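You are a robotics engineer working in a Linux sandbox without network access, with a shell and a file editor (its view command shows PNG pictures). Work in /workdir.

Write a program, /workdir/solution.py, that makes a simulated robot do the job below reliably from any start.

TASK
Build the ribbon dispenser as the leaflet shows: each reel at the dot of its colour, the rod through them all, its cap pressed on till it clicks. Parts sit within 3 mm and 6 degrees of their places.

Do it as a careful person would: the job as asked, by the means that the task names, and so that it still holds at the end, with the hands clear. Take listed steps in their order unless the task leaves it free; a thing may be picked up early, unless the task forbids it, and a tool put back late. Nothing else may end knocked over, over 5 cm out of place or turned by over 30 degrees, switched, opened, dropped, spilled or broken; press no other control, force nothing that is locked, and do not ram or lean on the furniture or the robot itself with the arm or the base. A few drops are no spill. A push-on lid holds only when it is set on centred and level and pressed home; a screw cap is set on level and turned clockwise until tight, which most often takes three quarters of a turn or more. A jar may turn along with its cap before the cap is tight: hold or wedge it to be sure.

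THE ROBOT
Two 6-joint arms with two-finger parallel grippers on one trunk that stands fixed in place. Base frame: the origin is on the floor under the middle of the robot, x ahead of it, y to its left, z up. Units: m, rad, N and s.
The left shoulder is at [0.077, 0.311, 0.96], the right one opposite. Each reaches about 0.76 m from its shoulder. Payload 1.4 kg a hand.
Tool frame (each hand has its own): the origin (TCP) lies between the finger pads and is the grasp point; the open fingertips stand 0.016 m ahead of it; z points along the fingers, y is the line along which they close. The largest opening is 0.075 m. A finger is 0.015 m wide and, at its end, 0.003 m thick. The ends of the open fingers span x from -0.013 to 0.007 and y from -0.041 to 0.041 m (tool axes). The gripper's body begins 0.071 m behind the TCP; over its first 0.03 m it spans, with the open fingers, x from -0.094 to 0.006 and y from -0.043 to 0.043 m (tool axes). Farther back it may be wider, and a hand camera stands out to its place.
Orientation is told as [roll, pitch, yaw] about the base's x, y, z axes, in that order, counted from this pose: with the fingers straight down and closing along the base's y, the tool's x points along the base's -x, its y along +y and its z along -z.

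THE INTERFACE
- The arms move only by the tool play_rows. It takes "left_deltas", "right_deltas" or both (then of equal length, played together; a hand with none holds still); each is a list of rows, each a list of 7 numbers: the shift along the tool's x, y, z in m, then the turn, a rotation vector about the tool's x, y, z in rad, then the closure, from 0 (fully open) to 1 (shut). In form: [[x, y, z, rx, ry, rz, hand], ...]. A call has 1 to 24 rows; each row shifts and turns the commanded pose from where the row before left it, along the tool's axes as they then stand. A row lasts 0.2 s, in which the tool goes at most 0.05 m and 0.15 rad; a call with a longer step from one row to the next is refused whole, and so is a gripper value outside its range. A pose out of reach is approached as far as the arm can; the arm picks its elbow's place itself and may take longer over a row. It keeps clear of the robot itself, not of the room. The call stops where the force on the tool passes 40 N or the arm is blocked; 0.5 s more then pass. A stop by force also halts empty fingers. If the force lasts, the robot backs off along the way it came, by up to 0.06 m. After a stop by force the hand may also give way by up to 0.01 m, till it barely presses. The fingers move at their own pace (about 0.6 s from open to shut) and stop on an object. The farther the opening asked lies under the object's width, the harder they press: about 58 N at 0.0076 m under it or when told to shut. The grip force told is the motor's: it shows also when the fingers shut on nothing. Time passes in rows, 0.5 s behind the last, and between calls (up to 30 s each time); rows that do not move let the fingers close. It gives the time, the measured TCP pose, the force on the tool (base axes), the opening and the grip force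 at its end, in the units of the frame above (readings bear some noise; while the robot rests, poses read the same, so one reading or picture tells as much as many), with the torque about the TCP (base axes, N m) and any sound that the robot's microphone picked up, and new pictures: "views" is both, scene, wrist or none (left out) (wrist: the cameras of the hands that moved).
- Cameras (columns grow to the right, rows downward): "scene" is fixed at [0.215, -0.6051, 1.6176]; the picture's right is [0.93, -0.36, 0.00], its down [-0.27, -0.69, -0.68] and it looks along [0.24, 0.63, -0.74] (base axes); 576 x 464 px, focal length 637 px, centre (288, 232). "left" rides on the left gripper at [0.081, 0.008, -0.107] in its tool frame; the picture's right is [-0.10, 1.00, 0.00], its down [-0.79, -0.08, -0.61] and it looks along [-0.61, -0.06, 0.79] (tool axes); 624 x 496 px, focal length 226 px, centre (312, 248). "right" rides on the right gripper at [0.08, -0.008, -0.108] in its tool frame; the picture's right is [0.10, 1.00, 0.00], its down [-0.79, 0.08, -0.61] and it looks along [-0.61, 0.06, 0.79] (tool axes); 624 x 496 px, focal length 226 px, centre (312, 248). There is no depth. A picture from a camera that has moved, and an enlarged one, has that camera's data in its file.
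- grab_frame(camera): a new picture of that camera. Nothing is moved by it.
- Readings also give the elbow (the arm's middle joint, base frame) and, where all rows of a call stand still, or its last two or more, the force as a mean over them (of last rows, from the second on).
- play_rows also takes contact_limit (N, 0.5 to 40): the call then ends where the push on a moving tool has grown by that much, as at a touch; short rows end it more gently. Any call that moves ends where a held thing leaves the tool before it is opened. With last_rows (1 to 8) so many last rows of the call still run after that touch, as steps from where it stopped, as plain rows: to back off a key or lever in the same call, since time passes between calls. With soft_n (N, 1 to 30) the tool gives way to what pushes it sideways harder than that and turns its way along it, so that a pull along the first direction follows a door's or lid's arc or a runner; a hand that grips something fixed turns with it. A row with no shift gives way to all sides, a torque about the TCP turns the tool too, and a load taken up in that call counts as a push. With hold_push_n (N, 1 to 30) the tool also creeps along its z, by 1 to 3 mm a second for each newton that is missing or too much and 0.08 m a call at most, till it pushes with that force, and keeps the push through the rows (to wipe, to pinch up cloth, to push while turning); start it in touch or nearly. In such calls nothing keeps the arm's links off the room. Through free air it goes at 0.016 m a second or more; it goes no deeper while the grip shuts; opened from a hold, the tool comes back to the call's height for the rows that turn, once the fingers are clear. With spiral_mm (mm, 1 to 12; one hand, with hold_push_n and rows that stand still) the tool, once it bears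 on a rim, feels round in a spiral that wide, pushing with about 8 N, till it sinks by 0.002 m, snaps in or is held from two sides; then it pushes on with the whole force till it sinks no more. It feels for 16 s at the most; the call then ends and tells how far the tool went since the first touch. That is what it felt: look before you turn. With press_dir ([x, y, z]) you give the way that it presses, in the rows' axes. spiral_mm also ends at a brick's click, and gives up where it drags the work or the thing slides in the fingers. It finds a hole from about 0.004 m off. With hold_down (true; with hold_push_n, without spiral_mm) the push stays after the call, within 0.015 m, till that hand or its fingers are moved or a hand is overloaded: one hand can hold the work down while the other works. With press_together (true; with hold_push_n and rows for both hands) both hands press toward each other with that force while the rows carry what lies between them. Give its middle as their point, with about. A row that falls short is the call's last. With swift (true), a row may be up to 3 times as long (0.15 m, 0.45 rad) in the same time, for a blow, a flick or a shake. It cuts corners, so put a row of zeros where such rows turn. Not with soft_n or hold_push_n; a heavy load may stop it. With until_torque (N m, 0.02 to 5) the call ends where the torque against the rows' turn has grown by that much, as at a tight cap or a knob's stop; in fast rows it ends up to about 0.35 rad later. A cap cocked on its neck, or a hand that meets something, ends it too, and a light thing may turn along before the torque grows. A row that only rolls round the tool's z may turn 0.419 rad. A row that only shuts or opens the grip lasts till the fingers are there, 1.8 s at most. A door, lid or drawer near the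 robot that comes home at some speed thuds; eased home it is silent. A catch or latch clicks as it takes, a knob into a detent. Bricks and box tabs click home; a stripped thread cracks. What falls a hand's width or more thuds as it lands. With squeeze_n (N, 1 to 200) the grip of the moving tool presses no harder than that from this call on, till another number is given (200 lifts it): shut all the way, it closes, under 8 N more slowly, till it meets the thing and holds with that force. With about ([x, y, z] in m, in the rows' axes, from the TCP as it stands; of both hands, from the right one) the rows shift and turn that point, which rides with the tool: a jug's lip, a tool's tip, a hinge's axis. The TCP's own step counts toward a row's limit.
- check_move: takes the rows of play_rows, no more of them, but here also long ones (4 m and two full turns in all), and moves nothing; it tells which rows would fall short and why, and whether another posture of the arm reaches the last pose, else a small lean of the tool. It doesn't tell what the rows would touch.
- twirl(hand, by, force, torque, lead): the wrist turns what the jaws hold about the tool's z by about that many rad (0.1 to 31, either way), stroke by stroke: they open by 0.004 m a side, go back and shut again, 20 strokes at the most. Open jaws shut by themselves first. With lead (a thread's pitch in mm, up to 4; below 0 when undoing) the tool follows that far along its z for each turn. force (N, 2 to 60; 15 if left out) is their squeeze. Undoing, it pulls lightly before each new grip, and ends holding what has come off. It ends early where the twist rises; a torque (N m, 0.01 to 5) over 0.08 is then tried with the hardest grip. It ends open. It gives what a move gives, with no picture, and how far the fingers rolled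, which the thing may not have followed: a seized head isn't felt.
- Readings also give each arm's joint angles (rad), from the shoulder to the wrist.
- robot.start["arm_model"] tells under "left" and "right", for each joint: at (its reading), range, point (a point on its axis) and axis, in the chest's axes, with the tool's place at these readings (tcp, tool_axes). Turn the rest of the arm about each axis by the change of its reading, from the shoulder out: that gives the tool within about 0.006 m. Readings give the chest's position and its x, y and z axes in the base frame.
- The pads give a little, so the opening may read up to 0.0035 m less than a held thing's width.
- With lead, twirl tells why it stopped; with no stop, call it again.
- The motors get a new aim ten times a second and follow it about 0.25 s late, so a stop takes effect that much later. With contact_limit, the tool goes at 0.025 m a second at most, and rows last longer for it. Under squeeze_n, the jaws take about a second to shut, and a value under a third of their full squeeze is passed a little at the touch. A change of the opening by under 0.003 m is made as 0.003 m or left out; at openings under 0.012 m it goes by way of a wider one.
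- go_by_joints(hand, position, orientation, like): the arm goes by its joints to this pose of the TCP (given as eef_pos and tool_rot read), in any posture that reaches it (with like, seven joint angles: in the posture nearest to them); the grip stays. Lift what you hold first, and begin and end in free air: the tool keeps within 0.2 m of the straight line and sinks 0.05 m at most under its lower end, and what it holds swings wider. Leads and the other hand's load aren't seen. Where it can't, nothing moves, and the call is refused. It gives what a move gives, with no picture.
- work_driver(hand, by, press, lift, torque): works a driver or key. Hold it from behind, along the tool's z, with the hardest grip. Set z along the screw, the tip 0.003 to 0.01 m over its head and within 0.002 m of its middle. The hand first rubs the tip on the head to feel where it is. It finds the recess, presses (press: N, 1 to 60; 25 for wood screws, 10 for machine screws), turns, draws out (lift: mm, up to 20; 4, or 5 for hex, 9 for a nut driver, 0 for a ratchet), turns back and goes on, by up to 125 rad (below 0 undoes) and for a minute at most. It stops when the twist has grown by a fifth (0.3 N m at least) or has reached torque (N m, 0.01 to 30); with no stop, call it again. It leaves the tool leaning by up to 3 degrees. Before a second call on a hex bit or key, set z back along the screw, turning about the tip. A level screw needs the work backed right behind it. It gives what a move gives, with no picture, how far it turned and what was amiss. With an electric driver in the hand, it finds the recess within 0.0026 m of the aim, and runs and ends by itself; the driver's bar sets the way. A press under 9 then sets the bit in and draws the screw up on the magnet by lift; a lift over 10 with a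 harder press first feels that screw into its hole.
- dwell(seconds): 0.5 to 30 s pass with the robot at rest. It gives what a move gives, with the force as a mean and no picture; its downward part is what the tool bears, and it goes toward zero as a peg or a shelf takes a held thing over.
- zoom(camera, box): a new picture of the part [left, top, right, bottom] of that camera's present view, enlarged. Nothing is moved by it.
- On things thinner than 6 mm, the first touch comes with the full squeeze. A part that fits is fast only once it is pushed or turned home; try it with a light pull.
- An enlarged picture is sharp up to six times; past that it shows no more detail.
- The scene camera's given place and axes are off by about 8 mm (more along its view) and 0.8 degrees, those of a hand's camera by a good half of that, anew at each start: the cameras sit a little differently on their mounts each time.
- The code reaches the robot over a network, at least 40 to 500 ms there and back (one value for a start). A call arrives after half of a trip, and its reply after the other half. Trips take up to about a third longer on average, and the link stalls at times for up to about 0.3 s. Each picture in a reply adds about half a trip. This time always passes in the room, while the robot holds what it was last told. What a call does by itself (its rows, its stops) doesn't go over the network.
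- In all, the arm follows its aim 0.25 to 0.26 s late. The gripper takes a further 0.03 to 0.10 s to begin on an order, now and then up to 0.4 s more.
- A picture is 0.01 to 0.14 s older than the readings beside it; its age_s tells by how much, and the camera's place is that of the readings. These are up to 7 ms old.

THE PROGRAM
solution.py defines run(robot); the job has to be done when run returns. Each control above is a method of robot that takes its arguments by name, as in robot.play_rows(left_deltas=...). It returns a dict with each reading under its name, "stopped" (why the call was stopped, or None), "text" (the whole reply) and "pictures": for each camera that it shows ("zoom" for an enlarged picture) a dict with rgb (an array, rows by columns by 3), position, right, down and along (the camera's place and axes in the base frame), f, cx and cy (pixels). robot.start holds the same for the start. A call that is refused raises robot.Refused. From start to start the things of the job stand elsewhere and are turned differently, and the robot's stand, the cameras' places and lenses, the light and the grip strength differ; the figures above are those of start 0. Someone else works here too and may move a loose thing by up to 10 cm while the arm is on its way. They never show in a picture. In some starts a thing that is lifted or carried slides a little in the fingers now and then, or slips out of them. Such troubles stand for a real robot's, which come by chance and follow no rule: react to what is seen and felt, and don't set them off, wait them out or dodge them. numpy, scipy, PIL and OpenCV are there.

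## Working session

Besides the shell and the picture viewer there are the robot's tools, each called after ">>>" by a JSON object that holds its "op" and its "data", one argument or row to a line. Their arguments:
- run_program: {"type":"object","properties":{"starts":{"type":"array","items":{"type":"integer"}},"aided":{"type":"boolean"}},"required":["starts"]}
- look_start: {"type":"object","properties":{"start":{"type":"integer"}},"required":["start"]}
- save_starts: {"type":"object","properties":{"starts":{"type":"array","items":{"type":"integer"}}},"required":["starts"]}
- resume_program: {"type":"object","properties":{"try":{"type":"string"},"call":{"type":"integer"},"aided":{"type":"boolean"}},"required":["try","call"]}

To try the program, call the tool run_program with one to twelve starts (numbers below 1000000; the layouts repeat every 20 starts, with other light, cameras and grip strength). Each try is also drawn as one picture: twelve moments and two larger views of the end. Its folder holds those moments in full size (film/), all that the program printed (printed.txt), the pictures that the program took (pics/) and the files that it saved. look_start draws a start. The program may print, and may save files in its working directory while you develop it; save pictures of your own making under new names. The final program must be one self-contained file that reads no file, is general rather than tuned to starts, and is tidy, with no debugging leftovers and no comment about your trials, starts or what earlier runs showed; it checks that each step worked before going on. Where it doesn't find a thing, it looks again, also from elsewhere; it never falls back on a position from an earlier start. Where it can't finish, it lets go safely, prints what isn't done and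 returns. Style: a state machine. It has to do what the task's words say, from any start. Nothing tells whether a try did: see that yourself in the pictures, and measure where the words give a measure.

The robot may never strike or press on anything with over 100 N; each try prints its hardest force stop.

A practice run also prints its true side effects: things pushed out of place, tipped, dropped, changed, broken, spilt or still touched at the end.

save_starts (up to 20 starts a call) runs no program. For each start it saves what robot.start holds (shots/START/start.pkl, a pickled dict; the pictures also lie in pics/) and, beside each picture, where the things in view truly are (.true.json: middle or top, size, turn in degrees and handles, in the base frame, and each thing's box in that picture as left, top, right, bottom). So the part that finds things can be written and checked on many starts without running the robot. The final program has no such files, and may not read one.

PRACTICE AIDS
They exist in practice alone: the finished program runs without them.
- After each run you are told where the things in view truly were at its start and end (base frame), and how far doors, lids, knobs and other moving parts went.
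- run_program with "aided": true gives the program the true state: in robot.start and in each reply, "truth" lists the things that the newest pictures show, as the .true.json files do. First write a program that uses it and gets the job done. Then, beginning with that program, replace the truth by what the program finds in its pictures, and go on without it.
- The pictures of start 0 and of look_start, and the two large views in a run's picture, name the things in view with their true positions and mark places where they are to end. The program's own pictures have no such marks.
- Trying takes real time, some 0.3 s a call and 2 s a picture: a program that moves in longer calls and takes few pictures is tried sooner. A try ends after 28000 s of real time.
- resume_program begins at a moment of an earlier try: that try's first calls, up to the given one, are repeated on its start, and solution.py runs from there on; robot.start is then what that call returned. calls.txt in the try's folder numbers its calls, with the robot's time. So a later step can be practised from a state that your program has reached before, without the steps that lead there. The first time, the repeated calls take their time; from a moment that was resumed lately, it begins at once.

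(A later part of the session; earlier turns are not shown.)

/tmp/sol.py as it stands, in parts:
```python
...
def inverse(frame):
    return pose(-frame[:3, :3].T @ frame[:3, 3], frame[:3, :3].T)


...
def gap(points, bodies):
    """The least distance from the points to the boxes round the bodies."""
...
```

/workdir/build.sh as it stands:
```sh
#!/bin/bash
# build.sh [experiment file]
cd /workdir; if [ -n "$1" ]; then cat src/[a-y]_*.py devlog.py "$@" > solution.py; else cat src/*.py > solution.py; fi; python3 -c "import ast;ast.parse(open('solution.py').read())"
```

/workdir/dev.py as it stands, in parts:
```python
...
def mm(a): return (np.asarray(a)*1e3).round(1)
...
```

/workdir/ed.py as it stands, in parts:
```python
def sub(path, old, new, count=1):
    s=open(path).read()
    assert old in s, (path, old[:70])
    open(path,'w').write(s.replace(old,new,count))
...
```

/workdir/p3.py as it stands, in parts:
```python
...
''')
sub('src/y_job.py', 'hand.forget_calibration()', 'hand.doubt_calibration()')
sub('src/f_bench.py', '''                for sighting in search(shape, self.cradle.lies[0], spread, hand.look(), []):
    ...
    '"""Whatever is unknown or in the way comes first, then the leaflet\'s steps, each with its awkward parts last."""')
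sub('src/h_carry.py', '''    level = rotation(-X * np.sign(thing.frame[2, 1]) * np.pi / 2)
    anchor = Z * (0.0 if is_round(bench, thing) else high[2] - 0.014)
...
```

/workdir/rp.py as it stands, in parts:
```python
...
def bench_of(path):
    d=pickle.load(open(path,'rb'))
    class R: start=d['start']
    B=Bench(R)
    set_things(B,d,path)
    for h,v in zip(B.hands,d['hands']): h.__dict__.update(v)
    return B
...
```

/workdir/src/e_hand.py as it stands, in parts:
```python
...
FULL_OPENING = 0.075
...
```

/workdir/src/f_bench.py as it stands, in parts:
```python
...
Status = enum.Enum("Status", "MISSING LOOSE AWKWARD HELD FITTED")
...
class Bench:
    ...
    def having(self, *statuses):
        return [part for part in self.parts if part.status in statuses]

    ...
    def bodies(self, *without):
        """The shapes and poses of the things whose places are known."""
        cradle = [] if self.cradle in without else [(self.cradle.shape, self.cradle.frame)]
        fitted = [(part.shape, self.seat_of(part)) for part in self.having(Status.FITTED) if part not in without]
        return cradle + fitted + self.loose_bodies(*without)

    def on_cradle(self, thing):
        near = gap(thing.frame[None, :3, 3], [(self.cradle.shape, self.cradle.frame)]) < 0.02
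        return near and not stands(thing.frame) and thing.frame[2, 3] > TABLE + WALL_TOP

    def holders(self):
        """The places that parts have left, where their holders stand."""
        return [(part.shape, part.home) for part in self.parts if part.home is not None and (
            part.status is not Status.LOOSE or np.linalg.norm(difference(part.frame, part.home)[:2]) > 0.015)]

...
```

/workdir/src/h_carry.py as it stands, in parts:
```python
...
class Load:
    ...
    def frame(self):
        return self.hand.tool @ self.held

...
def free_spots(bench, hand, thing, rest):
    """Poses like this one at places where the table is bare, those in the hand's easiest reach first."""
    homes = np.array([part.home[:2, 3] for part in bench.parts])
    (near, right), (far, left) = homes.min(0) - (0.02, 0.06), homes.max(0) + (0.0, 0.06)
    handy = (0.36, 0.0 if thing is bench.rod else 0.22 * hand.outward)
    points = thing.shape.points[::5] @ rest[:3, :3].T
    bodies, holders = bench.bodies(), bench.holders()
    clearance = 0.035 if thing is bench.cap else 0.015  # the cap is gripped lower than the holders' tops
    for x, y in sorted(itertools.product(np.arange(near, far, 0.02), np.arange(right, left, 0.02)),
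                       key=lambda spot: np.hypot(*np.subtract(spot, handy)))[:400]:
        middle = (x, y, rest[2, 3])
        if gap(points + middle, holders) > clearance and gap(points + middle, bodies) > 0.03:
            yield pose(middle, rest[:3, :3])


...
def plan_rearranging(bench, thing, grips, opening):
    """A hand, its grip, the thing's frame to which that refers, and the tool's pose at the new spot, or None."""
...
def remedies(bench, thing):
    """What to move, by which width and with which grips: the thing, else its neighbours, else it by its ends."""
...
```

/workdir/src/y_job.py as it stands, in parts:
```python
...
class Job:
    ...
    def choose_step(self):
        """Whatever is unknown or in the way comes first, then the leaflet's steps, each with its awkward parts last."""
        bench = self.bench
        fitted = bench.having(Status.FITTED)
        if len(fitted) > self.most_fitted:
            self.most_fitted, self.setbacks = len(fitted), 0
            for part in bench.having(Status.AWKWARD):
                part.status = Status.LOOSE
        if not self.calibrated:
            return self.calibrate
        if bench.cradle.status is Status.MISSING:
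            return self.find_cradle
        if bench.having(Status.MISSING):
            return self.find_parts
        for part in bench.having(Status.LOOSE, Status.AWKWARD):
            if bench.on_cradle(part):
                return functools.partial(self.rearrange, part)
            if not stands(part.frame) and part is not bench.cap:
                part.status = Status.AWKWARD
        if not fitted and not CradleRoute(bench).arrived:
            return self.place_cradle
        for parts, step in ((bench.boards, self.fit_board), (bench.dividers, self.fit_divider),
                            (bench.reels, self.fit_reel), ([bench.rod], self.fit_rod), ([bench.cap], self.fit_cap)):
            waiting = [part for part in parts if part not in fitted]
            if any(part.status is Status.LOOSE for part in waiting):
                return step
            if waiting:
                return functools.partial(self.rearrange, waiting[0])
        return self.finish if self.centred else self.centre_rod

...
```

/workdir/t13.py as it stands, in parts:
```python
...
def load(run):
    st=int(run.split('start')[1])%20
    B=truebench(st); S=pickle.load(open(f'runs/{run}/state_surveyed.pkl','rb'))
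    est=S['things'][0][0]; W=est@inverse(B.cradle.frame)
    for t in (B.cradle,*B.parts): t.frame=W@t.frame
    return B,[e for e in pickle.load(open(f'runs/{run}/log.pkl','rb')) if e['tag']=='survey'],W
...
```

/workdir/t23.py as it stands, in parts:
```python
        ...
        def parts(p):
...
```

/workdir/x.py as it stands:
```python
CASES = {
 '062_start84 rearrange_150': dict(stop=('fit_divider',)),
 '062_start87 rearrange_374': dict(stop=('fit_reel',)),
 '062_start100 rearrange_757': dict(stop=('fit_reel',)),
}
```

```bash
cd /workdir
cat rp.py ed.py devlog.py; cat t36.py; grep -n "def gap" -A16 src/b_shape.py
```

```text
from dev import *
import json, os
def set_things(B, d, path):
    import os
    if len(d['things'][0]) == 2:
        homes = pickle.load(open(os.path.dirname(path) + '/state_turn_cradle.pkl', 'rb'))['things'] if os.path.exists(os.path.dirname(path) + '/state_turn_cradle.pkl') else d['things']
        d['things'] = [(f, s, h[0], 'FITTED' if s is not None else 'LOOSE' if f is not None else 'MISSING') for (f, s), h in zip(d['things'], homes)]
    for t, (f, s, h, st) in zip((B.cradle, *B.parts), d['things']): t.frame, t.seat, t.home, t.status = f, s, h, Status[st]
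def bench_of(path):
    d=pickle.load(open(path,'rb'))
    class R: start=d['start']
    B=Bench(R)
    set_things(B,d,path)
    for h,v in zip(B.hands,d['hands']): h.__dict__.update(v)
    return B
def view_of(B,png,side=None,opening=None):
    p=json.load(open(png[:-4]+'.json')); p['rgb']=cv2.imread(png)[...,::-1].copy()
    side=side or png[:-4].split('_')[-1]; h=getattr(B,side)
    reading=picture_frame(p)@inverse(h.told_mount)
    e=h.errors; h.errors=np.zeros(18); h.joints=h.joints_for(reading); h.errors=e
    return View(p,h.tool@h.mount,None if p['f']<300 else h.white,[(gripper_shape(opening or h.opening),inverse(h.mount))])
def zoom_of(d,call):
    calls=[int(l.split()[0]) for l in open(d+'/calls.txt') if l.strip().endswith('zoom')]
    pics=sorted(glob.glob(d+'/pics/*_zoom.png'),key=lambda p:int(p.split('/')[-1].split('_')[0]))
    return pics[calls.index(call)]
def frames_of(d,lo,hi):
    calls=[int(l.split()[0]) for l in open(d+'/calls.txt') if l.strip().endswith('grab_frame')]
    pics=sorted([p for p in glob.glob(d+'/pics/*.png') if not p.endswith(('zoom.png','scene.png')) and not p.split('/')[-1].startswith('000')],key=lambda p:int(p.split('/')[-1].split('_')[0]))
    calls=calls[len(calls)-len(pics):]
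    return [p for c,p in zip(calls,pics) if lo<=c<=hi]
def sub(path, old, new, count=1):
    s=open(path).read()
    assert old in s, (path, old[:70])
    open(path,'w').write(s.replace(old,new,count))
def cut(path, start, end, new):
    s=open(path).read(); a=s.index(start); b=s.index(end,a) if end else len(s)
    open(path,'w').write(s[:a]+new+s[b:])


# ---- dev helpers
import pickle, time, traceback
np.set_printoptions(precision=2, suppress=True, linewidth=200)
LOG = []
Hand.force = property(lambda self: np.array(self.reply[self.side + "_wrist_force"]))
SHOWN = [0]
def show(name, v, bodies, others=()):
    im = v.rgb[..., ::-1].copy()
    for j, (sh, T) in enumerate(bodies):
        for p in visible_edges(sh, T, v, [b for i, b in enumerate(bodies) if i != j] + list(others))[1]:
            cv2.circle(im, tuple(int(a) for a in np.round(p)), 1, [(0, 255, 0), (255, 0, 255), (255, 255, 0)][j % 3], -1)
    SHOWN[0] += 1
    cv2.imwrite(f"ov{SHOWN[0]:03d}_{name}.jpg", im)
def mm(a): return (np.asarray(a) * 1e3).round(1)
def dump(): pickle.dump(LOG, open('log.pkl', 'wb'))
CALLS = [0]
def note(*a):
    with open('notes.txt', 'a') as f: print(f'[{CALLS[0]}]', *a, file=f)
class Counting:
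    def __init__(s, robot): s.robot, s.start, s.Refused = robot, robot.start, robot.Refused
    def __getattr__(s, name):
        def call(**kw):
            CALLS[0] += 1
            r = getattr(s.robot, name)(**kw)
            odd = [l for l in r['text'].split('\n') if not l.startswith(('t:', 'left_', 'right_', 'left joints', 'right joints', 'chest', 'stops so far'))]
            if odd and name not in ('zoom', 'grab_frame'): note('REPLY', name, ' | '.join(odd)[:300], [k for k in r if not k.startswith(('left', 'right', 'chest')) and k not in ('t', 'text', 'stopped', 'pictures')])
            return r
        return call
def save_state(B, name):
    pickle.dump(dict(call=CALLS[0], things=[(t.frame, t.seat, t.home, t.status.name) for t in (B.cradle, *B.parts)],
        hands=[{k: v for k, v in h.__dict__.items() if k not in ('robot', 'chain', 'reply')} for h in B.hands],
        start={k: ({c: {**p, 'rgb': p['rgb']} for c, p in v.items()} if k == 'pictures' else v) for k, v in B.left.robot.start.items()}), open(f'state_{name}.pkl', 'wb'))
    note('STATE', name)
def set_things(B, d, path):
    import os
    if len(d['things'][0]) == 2:
        homes = pickle.load(open(os.path.dirname(path) + '/state_turn_cradle.pkl', 'rb'))['things'] if os.path.exists(os.path.dirname(path) + '/state_turn_cradle.pkl') else d['things']
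        d['things'] = [(f, s, h[0], 'FITTED' if s is not None else 'LOOSE' if f is not None else 'MISSING') for (f, s), h in zip(d['things'], homes)]
    for t, (f, s, h, st) in zip((B.cradle, *B.parts), d['things']): t.frame, t.seat, t.home, t.status = f, s, h, Status[st]
def load_state(robot, path):
    d = pickle.load(open(path, 'rb')); now = robot.start; robot.start = d['start']; B = Bench(robot); CALLS[0] = d['call']
    set_things(B, d, path)
    for h, v in zip(B.hands, d['hands']): h.__dict__.update(v)
    return B
_look = Hand.look
def _logged(self, points=None):
    v = _look(self, points)
    if RECORD[0]: LOG.append(dict(side=self.side, call=CALLS[0], tag=RECORD[0], picture=dict(rgb=v.rgb, f=v.focal, cx=v.centre[0] + .5, cy=v.centre[1] + .5), frame=v.frame, white=v.white, opening=self.opening, mount=self.mount, tool=self.tool, joints=self.joints))
    return v
RECORD = [None]
Hand.look = _logged
_steer = Hand.steer
TRACE = [False]
def _traced(self, goal, *a, **k):
    q0, c0 = self.joints, self.chain.solve(self.command, self.joints)
    r = _steer(self, goal, *a, **k)
    if TRACE[0]: note('      steer want', mm(goal - q0).round(), 'got', mm(self.joints - q0).round(), 'miss mm', mm(self.tool[:3, 3] - self.tool_at(goal)[0][:3, 3]))
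    return r
Hand.steer = _traced
_locate = locate
LAST = [None]
def _bare(o): return {k: v for k, v in o.__dict__.items() if k not in ('edges', 'colour_maps', 'image', 'blinds')}
def locate(*a, **k):
    LAST[0] = (a, k); return _locate(*a, **k)
def keep(tag):
    a, k = LAST[0]; others = a[4] if len(a) > 4 else k.get('others', ()); reach = a[5] if len(a) > 5 else k.get('reach', 0)
    pickle.dump(dict(shape=_bare(a[0]), guess=a[1], spread=a[2], views=[(_bare(v), [(_bare(s), f) for s, f in v.blinds]) for v in a[3]],
                     others=[(_bare(s), f) for s, f in others], reach=reach), open(f'keep{CALLS[0]:04d}_{tag}.pkl', 'wb'))

def drive(job, state=None, stop=(), limit=10**9, done=lambda: False):
    t0 = time.time(); last = None; state = state or job.choose_step; n = 0
    while state:
        name = getattr(state, 'func', state).__name__
        if name in stop or n > limit or done(): print('stopped at', name, CALLS[0]); save_state(job.bench, 'stop'); return
        if name != 'choose_step':
            note('=====', name, round(time.time() - t0)); n += 1
            if name != last and last and not job.bench.loads: save_state(job.bench, f'{name}_{CALLS[0]}')
            last = name
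        try: state = state()
        except (Setback, job.robot.Refused) as e:
            print(name, CALLS[0], e); note('SETBACK', e); job.setbacks += 1
            state = job.recover if job.setbacks <= MOST_SETBACKS else job.give_up
    print('end', CALLS[0], round(time.time() - t0))
def resume(robot, path):
    robot = Counting(robot); B = load_state(robot, '/workdir/runs/' + path); job = Job.__new__(Job)
    job.robot, job.bench, job.calibrated, job.centred = robot, B, True, False
    job.setbacks = job.most_fitted = job.drags = job.nudges = 0
    return job
from rp import *
s=open('e26.py').read(); exec(s[s.index('def knock'):].replace('raise SystemExit','pass'))
class J: pass
for path,get in (('runs/058_start49/state_stop.pkl',lambda B:B.reels[1]),('runs/041_start28/state_fit_cap_527.pkl',lambda B:B.cap)):
    J.bench=B=bench_of(path); t=get(B); r=knock(J,t,1,True); print(r and mm(r[0][:3,3]))
    for k in range(1,len(t.lies)):
        t.frame=shifted(t.lies[k][0],(0.44,0.18,0) if t is not B.cap else (0.37,-0.29,0)); w,g=loose_grips(B,t)
        t0=time.time(); h,grip,f,goal=plan_rearranging(B,t,g,min(.075,w+.02)); print(t.name,h.side,(f@grip)[:3,2],goal[:3,2],(goal@inverse(grip))[:3,1],round(time.time()-t0,1))
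108:def gap(points, bodies):
109-    """The least distance from the points to the boxes round the bodies."""
110-    result = 1.0
111-    for shape, frame in bodies:
112-        low, high = shape.bounds
113-        local = place(inverse(frame), points)
114-        result = min(result, np.linalg.norm(local - np.clip(local, low, high), axis=1).min())
115-    return result
```

```bash
cd /workdir && cp -r src src_ctx9 && cat > p4.py <<'E'
from ed import *
sub('src/y_job.py', '''        for part in bench.having(Status.LOOSE, Status.AWKWARD):
            if bench.on_cradle(part):
''', '''        for part in bench.having(Status.LOOSE, Status.AWKWARD):
            part.seat = None
            if bench.on_cradle(part):
''')
sub('src/h_carry.py', '''    bodies, holders = bench.bodies(), bench.holders()
    clearance = 0.035 if thing is bench.cap else 0.015  # the cap is gripped lower than the holders' tops
''', '''    awkward = [(part.shape, part.frame) for part in bench.having(Status.AWKWARD) if part is not thing]
    margins = ((bench.holders(), 0.035 if thing is bench.cap else 0.015),  # the cap is gripped below the holders' tops
               (bench.bodies(), 0.03), (awkward, 0.07))
''')
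sub('src/h_carry.py', '''        if gap(points + middle, holders) > clearance and gap(points + middle, bodies) > 0.03:
''', '''        if all(gap(points + middle, bodies) > margin for bodies, margin in margins):
''')
E
python3 p4.py && cat dev.py && cat > t37.py <<'E'
from rp import *
B=bench_of('runs/063_start84/state_rearrange_185.pkl')
th=B.having(Status.AWKWARD)[0]; print(th.name, mm(th.frame[:3,3]), th.frame[:3,:3])
for p in B.parts: print(p.name,p.status.name, None if p.frame is None else mm(p.frame[:3,3]))
for it in range(5):
    for part,width,grips in remedies(B,th):
        t0=time.time(); plan=plan_rearranging(B,part,grips,min(FULL_OPENING,width+.02))
        print('  ',part.name,width,plan is not None,round(time.time()-t0,1))
        if plan:
            hand,grip,f,goal=plan; part.frame=goal@inverse(grip); print('move',part.name,'to',mm(part.frame[:3,3]),hand.side); break
    else: print('stuck'); break
    if part is th: break
E
python3 t37.py
```

```text
import glob,pickle,sys,time
for f in sorted(glob.glob('/workdir/src/[a-y]_*.py')): exec(compile(open(f).read(),f,'exec'))
from mont import mont
np.set_printoptions(precision=2,suppress=True,linewidth=200)
def overlay(v,bodies,others=(),k=2,crop=None):
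    im=cv2.resize(v.rgb[...,::-1],None,fx=k,fy=k,interpolation=cv2.INTER_CUBIC)
    for j,(sh,T) in enumerate(bodies):
        for p in visible_edges(sh,T,v,[b for i,b in enumerate(bodies) if i!=j]+list(others))[1]: cv2.circle(im,tuple(np.round((p+0.5)*k-0.5).astype(int)),1,[(0,255,0),(255,0,255),(255,255,0)][j%3],-1)
    return im if crop is None else im[crop[1]*k:crop[3]*k,crop[0]*k:crop[2]*k]
def rpy2R(r): return Rotation.from_euler('xyz',r).as_matrix()@np.diag([-1.,1,-1])

def note(*a): print(*a)
def mm(a): return (np.asarray(a)*1e3).round(1)
def show(*a,**k): pass
def logview(e): return View(e['picture'],e['frame'],e['white'],[(gripper_shape(e['opening']),inverse(e['mount']))])
def keep(*a): pass
def unkeep(path):
    d=pickle.load(open(path,'rb'))
    def sh(x): s=Shape.__new__(Shape); s.__dict__.update(x); return s
    vs=[View(dict(rgb=v['rgb'],f=v['focal'],cx=v['centre'][0]+.5,cy=v['centre'][1]+.5),v['frame'],v['white'],[(sh(s),f) for s,f in b]) for v,b in d['views']]
    return sh(d['shape']),d['guess'],d['spread'],vs,[(sh(s),f) for s,f in d['others']],d['reach']
end board [404.1 252.2 744.5] [[-1. -0. -0.]
 [-0.  0.  1.]
 [-0.  1. -0.]]
rod LOOSE [244.7  24.3 756. ]
red reel LOOSE [330.2 275.6 764.5]
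orange reel LOOSE [237.8 209.8 764.5]
yellow reel LOOSE [327.1 336.7 764.5]
green reel LOOSE [232.7 334.5 764.5]
blue reel LOOSE [332.1 213.2 764.5]
purple reel LOOSE [235.7 272.8 764.5]
end board AWKWARD [404.1 252.2 744.5]
end board FITTED [360.1 105.4 784.9]
divider LOOSE [ 257.4 -282.5  768.7]
divider LOOSE [ 349.  -197.8  768.7]
divider LOOSE [ 253.4 -172.   768.7]
divider LOOSE [ 351.1 -252.5  768.7]
divider LOOSE [ 255.  -227.2  768.7]
cap LOOSE [ 440.8 -253.3  749. ]
   end board 0.058 False 0.1
   blue reel 0.024 True 0.3
move blue reel to [412.7 377.5 764.5] left
   end board 0.058 False 0.3
   red reel 0.024 False 1.6
   end board 0.066 False 0.3
stuck
```

```bash
cd /workdir && python3 - <<'E'
from ed import *
sub('src/h_carry.py','homes.max(0) + (0.0, 0.06)','homes.max(0) + (0.07, 0.06)')
E
python3 t37.py | tail -n +20; for r in 87:374 100:757; do sed "s#runs/063_start84/state_rearrange_185.pkl#runs/062_start${r%:*}/state_rearrange_${r#*:}.pkl#; s#^th=B.having(Status.AWKWARD)\[0\]#th=[p for p in B.having(Status.LOOSE,Status.AWKWARD) if not stands(p.frame)][0]; th.status=Status.AWKWARD#" t37.py > t38.py; python3 t38.py | grep -v "LOOSE\|FITTED"; done
```

```text
   blue reel 0.024 True 0.3
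move blue reel to [472.7 137.5 764.5] left
   end board 0.058 False 0.1
   red reel 0.024 True 0.3
move red reel to [412.7 377.5 764.5] left
   end board 0.058 True 0.2
move end board to [492.7 237.5 768.7] left
divider [ 612.8 -152.7  743. ] [[-0.97  0.   -0.26]
 [-0.26 -0.    0.97]
 [ 0.    1.    0.  ]]
divider AWKWARD [ 612.8 -152.7  743. ]
   divider 0.058 False 0.2
   divider 0.054 True 0.4
move divider to [ 366.6 -352.8  743. ] right
divider [ 509.4 -155.3  743. ] [[ 0.67  0.   -0.75]
 [-0.75 -0.   -0.67]
 [-0.    1.    0.  ]]
divider AWKWARD [ 509.4 -155.3  743. ]
   divider 0.058 False 0.1
   divider 0.006 True 1.5
move divider to [ 440.9 -300.5  768.7] right
   divider 0.058 True 0.2
move divider to [ 540.9 -320.5  743. ] right
```

```bash
cd /workdir && python3 - <<'E'
import json,glob,numpy as np
for d in sorted(glob.glob('shots/*'),key=lambda s:int(s.split('/')[-1])):
    th={}
    for f in glob.glob(d+'/pics/*.true.json')+glob.glob(d+'/*.true.json'):
        j=json.load(open(f)); j=j if isinstance(j,list) else j.get('things',j)
        for t in j: th.setdefault(t['name'],[]).append(t)
    l=th.get('leaflet',[None])[0]; b=th.get('end board',[None])[0]
    if l: print(d,{k:v for k,v in l.items() if k not in('name','box')}, b and b.get('middle'))
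E
```

```text
(no output)
```

```bash
cd /workdir && ./build.sh e26.py x.py && echo built
```

```text
built
```

```bash
cd /workdir && ls shots | head -30; ls shots/3 shots/3/* | head; find . -name "*.true.json" | head -5; python3 - <<'E'
import json,glob
f=sorted(glob.glob('/workdir/**/*.true.json',recursive=True))[0]
j=json.load(open(f)); print(type(j), list(j)[:3] if isinstance(j,dict) else j[0])
E
```

```text
0
1
10
11
12
13
14
15
16
17
18
19
2
3
4
5
6
7
8
9
shots/3/start.pkl

shots/3:
pics
start.pkl

shots/3/pics:
000_left.json
000_left.png
000_left.true.json
./shots/3/pics/000_scene.true.json
./shots/3/pics/000_right.true.json
./shots/3/pics/000_left.true.json
./shots/8/pics/000_scene.true.json
./shots/8/pics/000_right.true.json
<class 'dict'> ['time_s', 'things']
```

```bash
cd /workdir && python3 - <<'E'
import json,glob,numpy as np
for d in sorted(glob.glob('shots/*'),key=lambda s:int(s.split('/')[-1])):
    L=[t for f in glob.glob(d+'/pics/*.true.json') for t in json.load(open(f))['things']]
    key=[k for k in L[0] if isinstance(L[0][k],str)][0]
    l=[t for t in L if 'leaflet' in str(t)]; b=[t for t in L if 'end board' in str(t)]
    if l and b: print(d[6:],str({k:v for k,v in l[0].items() if 'box' not in k})[:170], [v for k,v in b[0].items() if 'middle' in k])
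E
```

```text
(no output)
```

```bash
cd /workdir && python3 - <<'E'
import json,glob,numpy as np
j=json.load(open('shots/3/pics/000_scene.true.json'))['things']
print(type(j)); it=j[0] if isinstance(j,list) else list(j.items())[0]; print(str(it)[:300]); print([str(t)[:40] for t in j])
E
```

```text
<class 'list'>
{'name': 'dispenser cradle', 'centre': [0.531, 0.042, 0.755], 'size': [0.243, 0.084, 0.03], 'yaw': 55.0, 'tilt': 0, 'foot_top_z': [0.74, 0.77], 'box': [199, 213, 279, 246]}
["{'name': 'dispenser cradle', 'centre': [", "{'name': 'end board', 'centre': [0.54, 0", "{'name': 'end board', 'centre': [0.54, -", "{'name': 'divider', 'centre': [0.355, -0", "{'name': 'divider', 'centre': [0.355, -0", "{'name': 'divider', 'centre': [0.355, -0", "{'name': 'divider', 'centre': [0.45, -0.", "{'name': 'divider', 'centre': [0.45, -0.", "{'name': 'red satin reel', 'centre': [0.", "{'name': 'orange satin reel', 'centre': ", "{'name': 'yellow satin reel', 'centre': ", "{'name': 'green satin reel', 'centre': [", "{'name': 'blue satin reel', 'centre': [0", "{'name': 'purple satin reel', 'centre': ", "{'name': 'reel rod', 'centre': [0.355, 0", "{'name': 'rod cap', 'centre': [0.54, -0."]
```

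```bash
cd /workdir && python3 - <<'E'
import json,glob,numpy as np
for d in sorted(glob.glob('shots/*'),key=lambda s:int(s.split('/')[-1])):
    L=[t for f in glob.glob(d+'/pics/*.true.json') for t in json.load(open(f))['things']]
    l=[t for t in L if 'leaflet' in t['name']]; b=[t for t in L if 'end board' in t['name']]
    print(d[6:], b and b[0]['centre'], l and {k:v for k,v in l[0].items() if k in('centre','size','yaw','tilt')})
E
grep -h -o "leaflet middle[^;]*" -r runs/*/ --include=*.txt 2>/dev/null | head
```

```text
0 [0.64, 0.24, 0.773] []
1 [0.54, 0.24, 0.773] []
2 [0.44, 0.24, 0.773] []
3 [0.54, 0.24, 0.773] []
4 [0.44, 0.24, 0.773] []
5 [0.54, 0.24, 0.773] []
6 [0.49, 0.24, 0.773] []
7 [0.54, 0.19, 0.773] []
8 [0.44, 0.19, 0.773] []
9 [0.44, 0.24, 0.773] []
10 [0.44, 0.19, 0.773] []
11 [0.49, 0.24, 0.773] []
12 [0.49, 0.24, 0.773] []
13 [0.49, 0.19, 0.773] []
14 [0.49, 0.19, 0.773] []
15 [0.54, 0.24, 0.773] []
16 [0.54, 0.24, 0.773] []
17 [0.49, 0.19, 0.773] []
18 [0.44, 0.19, 0.773] []
19 [0.54, 0.19, 0.773] []
```

```bash
cd /workdir && python3 - <<'E'
from ed import *
sub('src/h_carry.py','homes.max(0) + (0.07, 0.06)','homes.max(0) + (0.05, 0.06)')
E
python3 t37.py | tail -n +20; ./build.sh e26.py x.py
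```

```text
   blue reel 0.024 True 0.3
move blue reel to [472.7 137.5 764.5] left
   end board 0.058 False 0.1
   red reel 0.024 True 0.3
move red reel to [412.7 377.5 764.5] left
   end board 0.058 True 0.2
move end board to [472.7  77.5 768.7] left
```

>>> {"op": "resume_program", "data": {
  "try": "062_start84",
  "call": 150,
  "aided": true
}}

```text
start 84: the program ran to its end; ended at 533 s after 187 calls; force stops 0; side effects: none; picture: runs/064_start84/film.png
truly, at the start (base frame, m): dispenser cradle middle [0.391, 0.021, 0.755], turned 77.0 degrees; end board middle [0.44, 0.24, 0.773], turned -90.0 degrees; end board middle [0.44, -0.14, 0.773], turned -90.0 degrees; divider middle [0.255, -0.14, 0.767], turned -90.0 degrees; divider middle [0.255, -0.195, 0.767], turned -90.0 degrees; divider middle [0.255, -0.25, 0.767], turned -90.0 degrees; divider middle [0.35, -0.17, 0.767], turned -90.0 degrees; divider middle [0.35, -0.225, 0.767], turned -90.0 degrees; red satin reel middle [0.35, 0.302, 0.765], turned 180.0 degrees; orange satin reel middle [0.255, 0.24, 0.765], turned 180.0 degrees; yellow satin reel middle [0.35, 0.364, 0.765], turned 180.0 degrees; green satin reel middle [0.255, 0.364, 0.765], turned 180.0 degrees; blue satin reel middle [0.35, 0.24, 0.765], turned 180.0 degrees; purple satin reel middle [0.255, 0.302, 0.765], turned 180.0 degrees; reel rod middle [0.255, 0.055, 0.756], turned -90.0 degrees; rod cap middle [0.44, -0.23, 0.749], turned 90.0 degrees
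truly, at the end (base frame, m): dispenser cradle middle [0.368, 0.027, 0.755], turned -91.0 degrees; end board middle [0.365, -0.078, 0.787], turned 89.0 degrees; end board middle [0.372, 0.131, 0.787], turned -92.0 degrees; divider middle [0.255, -0.14, 0.767], turned -90.0 degrees; divider middle [0.255, -0.195, 0.767], turned -90.0 degrees; divider middle [0.255, -0.25, 0.767], turned -90.0 degrees; divider middle [0.35, -0.17, 0.767], turned -90.0 degrees; divider middle [0.35, -0.225, 0.767], turned -90.0 degrees; red satin reel middle [0.434, 0.399, 0.765], turned 178.0 degrees; orange satin reel middle [0.255, 0.24, 0.765], turned 180.0 degrees; yellow satin reel middle [0.35, 0.364, 0.765], turned 180.0 degrees; blue satin reel middle [0.483, 0.16, 0.765], turned -2.0 degrees; purple satin reel middle [0.255, 0.302, 0.765], turned 180.0 degrees; reel rod middle [0.255, 0.055, 0.756], turned -90.0 degrees; rod cap middle [0.44, -0.23, 0.749], turned 90.0 degrees; leaflet middle [0.698, 0.065, 0.873], turned -79.0 degrees
resume 062_start84 rearrange_150 0.0026
stopped at fit_divider 337
```

>>> {"op": "resume_program", "data": {
  "try": "062_start87",
  "call": 374,
  "aided": true
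}}

```text
start 87: the program ran to its end; ended at 822 s after 115 calls; force stops 0; side effects: none; picture: runs/065_start87/film.png
truly, at the start (base frame, m): dispenser cradle middle [0.513, -0.006, 0.755], turned -21.0 degrees; end board middle [0.54, 0.19, 0.773], turned -90.0 degrees; end board middle [0.54, -0.19, 0.773], turned -90.0 degrees; divider middle [0.355, -0.19, 0.767], turned -90.0 degrees; divider middle [0.355, -0.245, 0.767], turned -90.0 degrees; divider middle [0.355, -0.3, 0.767], turned -90.0 degrees; divider middle [0.45, -0.22, 0.767], turned -90.0 degrees; divider middle [0.45, -0.275, 0.767], turned -90.0 degrees; red satin reel middle [0.45, 0.252, 0.765], turned 180.0 degrees; orange satin reel middle [0.355, 0.19, 0.765], turned 180.0 degrees; yellow satin reel middle [0.45, 0.314, 0.765], turned 180.0 degrees; green satin reel middle [0.355, 0.314, 0.765], turned 180.0 degrees; blue satin reel middle [0.45, 0.19, 0.765], turned 180.0 degrees; purple satin reel middle [0.355, 0.252, 0.765], turned 180.0 degrees; reel rod middle [0.355, 0.005, 0.756], turned -90.0 degrees; rod cap middle [0.54, -0.28, 0.749], turned 90.0 degrees
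truly, at the end (base frame, m): dispenser cradle middle [0.439, -0.009, 0.755], turned -92.0 degrees; end board middle [0.443, 0.095, 0.787], turned -92.0 degrees; end board middle [0.436, -0.113, 0.787], turned -92.0 degrees; divider middle [0.437, -0.078, 0.781], turned -92.0 degrees; divider middle [0.438, -0.043, 0.781], turned -92.0 degrees; divider middle [0.44, -0.009, 0.781], turned -92.0 degrees; divider middle [0.442, 0.059, 0.781], turned -92.0 degrees; divider middle [0.44, 0.025, 0.781], turned -92.0 degrees; red satin reel middle [0.45, 0.252, 0.765], turned 180.0 degrees; orange satin reel middle [0.355, 0.19, 0.765], turned 180.0 degrees; yellow satin reel middle [0.45, 0.314, 0.765], turned 180.0 degrees; green satin reel middle [0.355, 0.314, 0.765], turned 180.0 degrees; blue satin reel middle [0.45, 0.19, 0.765], turned 180.0 degrees; purple satin reel middle [0.355, 0.252, 0.765], turned 180.0 degrees; reel rod middle [0.355, 0.005, 0.756], turned -90.0 degrees; rod cap middle [0.54, -0.28, 0.749], turned 90.0 degrees
resume 062_start87 rearrange_374 0.0021
stopped at fit_reel 489
```

>>> {"op": "resume_program", "data": {
  "try": "062_start100",
  "call": 757,
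  "aided": true
}}

```text
start 100: the program ran to its end; ended at 1597 s after 176 calls; force stops 0; side effects: none; picture: runs/066_start100/film.png
truly, at the start (base frame, m): dispenser cradle middle [0.587, 0.017, 0.755], turned 78.0 degrees; end board middle [0.64, 0.24, 0.773], turned -90.0 degrees; end board middle [0.64, -0.14, 0.773], turned -90.0 degrees; divider middle [0.455, -0.14, 0.767], turned -90.0 degrees; divider middle [0.455, -0.195, 0.767], turned -90.0 degrees; divider middle [0.455, -0.25, 0.767], turned -90.0 degrees; divider middle [0.55, -0.17, 0.767], turned -90.0 degrees; divider middle [0.55, -0.225, 0.767], turned -90.0 degrees; red satin reel middle [0.55, 0.302, 0.765], turned 180.0 degrees; orange satin reel middle [0.455, 0.24, 0.765], turned 180.0 degrees; yellow satin reel middle [0.55, 0.364, 0.765], turned 180.0 degrees; green satin reel middle [0.455, 0.364, 0.765], turned 180.0 degrees; blue satin reel middle [0.55, 0.24, 0.765], turned 180.0 degrees; purple satin reel middle [0.455, 0.302, 0.765], turned 180.0 degrees; reel rod middle [0.455, 0.055, 0.756], turned -90.0 degrees; rod cap middle [0.64, -0.23, 0.749], turned 90.0 degrees
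truly, at the end (base frame, m): dispenser cradle middle [0.535, 0.021, 0.755], turned -89.0 degrees; end board middle [0.533, 0.125, 0.787], turned -89.0 degrees; end board middle [0.537, -0.083, 0.787], turned -89.0 degrees; divider middle [0.536, -0.048, 0.781], turned -89.0 degrees; divider middle [0.508, -0.142, 0.749], turned 0.0 degrees; divider middle [0.535, -0.013, 0.781], turned -89.0 degrees; divider middle [0.535, 0.021, 0.781], turned -89.0 degrees; divider middle [0.534, 0.055, 0.781], turned -89.0 degrees; red satin reel middle [0.55, 0.302, 0.765], turned 180.0 degrees; orange satin reel middle [0.455, 0.24, 0.765], turned 180.0 degrees; yellow satin reel middle [0.55, 0.364, 0.765], turned 180.0 degrees; green satin reel middle [0.455, 0.364, 0.765], turned 180.0 degrees; blue satin reel middle [0.55, 0.24, 0.765], turned 180.0 degrees; purple satin reel middle [0.455, 0.302, 0.765], turned 180.0 degrees; reel rod middle [0.455, 0.055, 0.756], turned -90.0 degrees; rod cap middle [0.64, -0.23, 0.749], turned 90.0 degrees
resume 062_start100 rearrange_757 0.0033
rearrange 874 the divider is not where it was
rearrange 887 the divider is not where it was
rearrange 911 the divider has slipped out of the fingers
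rearrange 927 the right hand cannot reach its goal
rearrange 932 the right hand cannot reach its goal
Not done: rod, red reel, orange reel, yellow reel, green reel, blue reel, purple reel, divider, cap not fitted.
end 933 315
```

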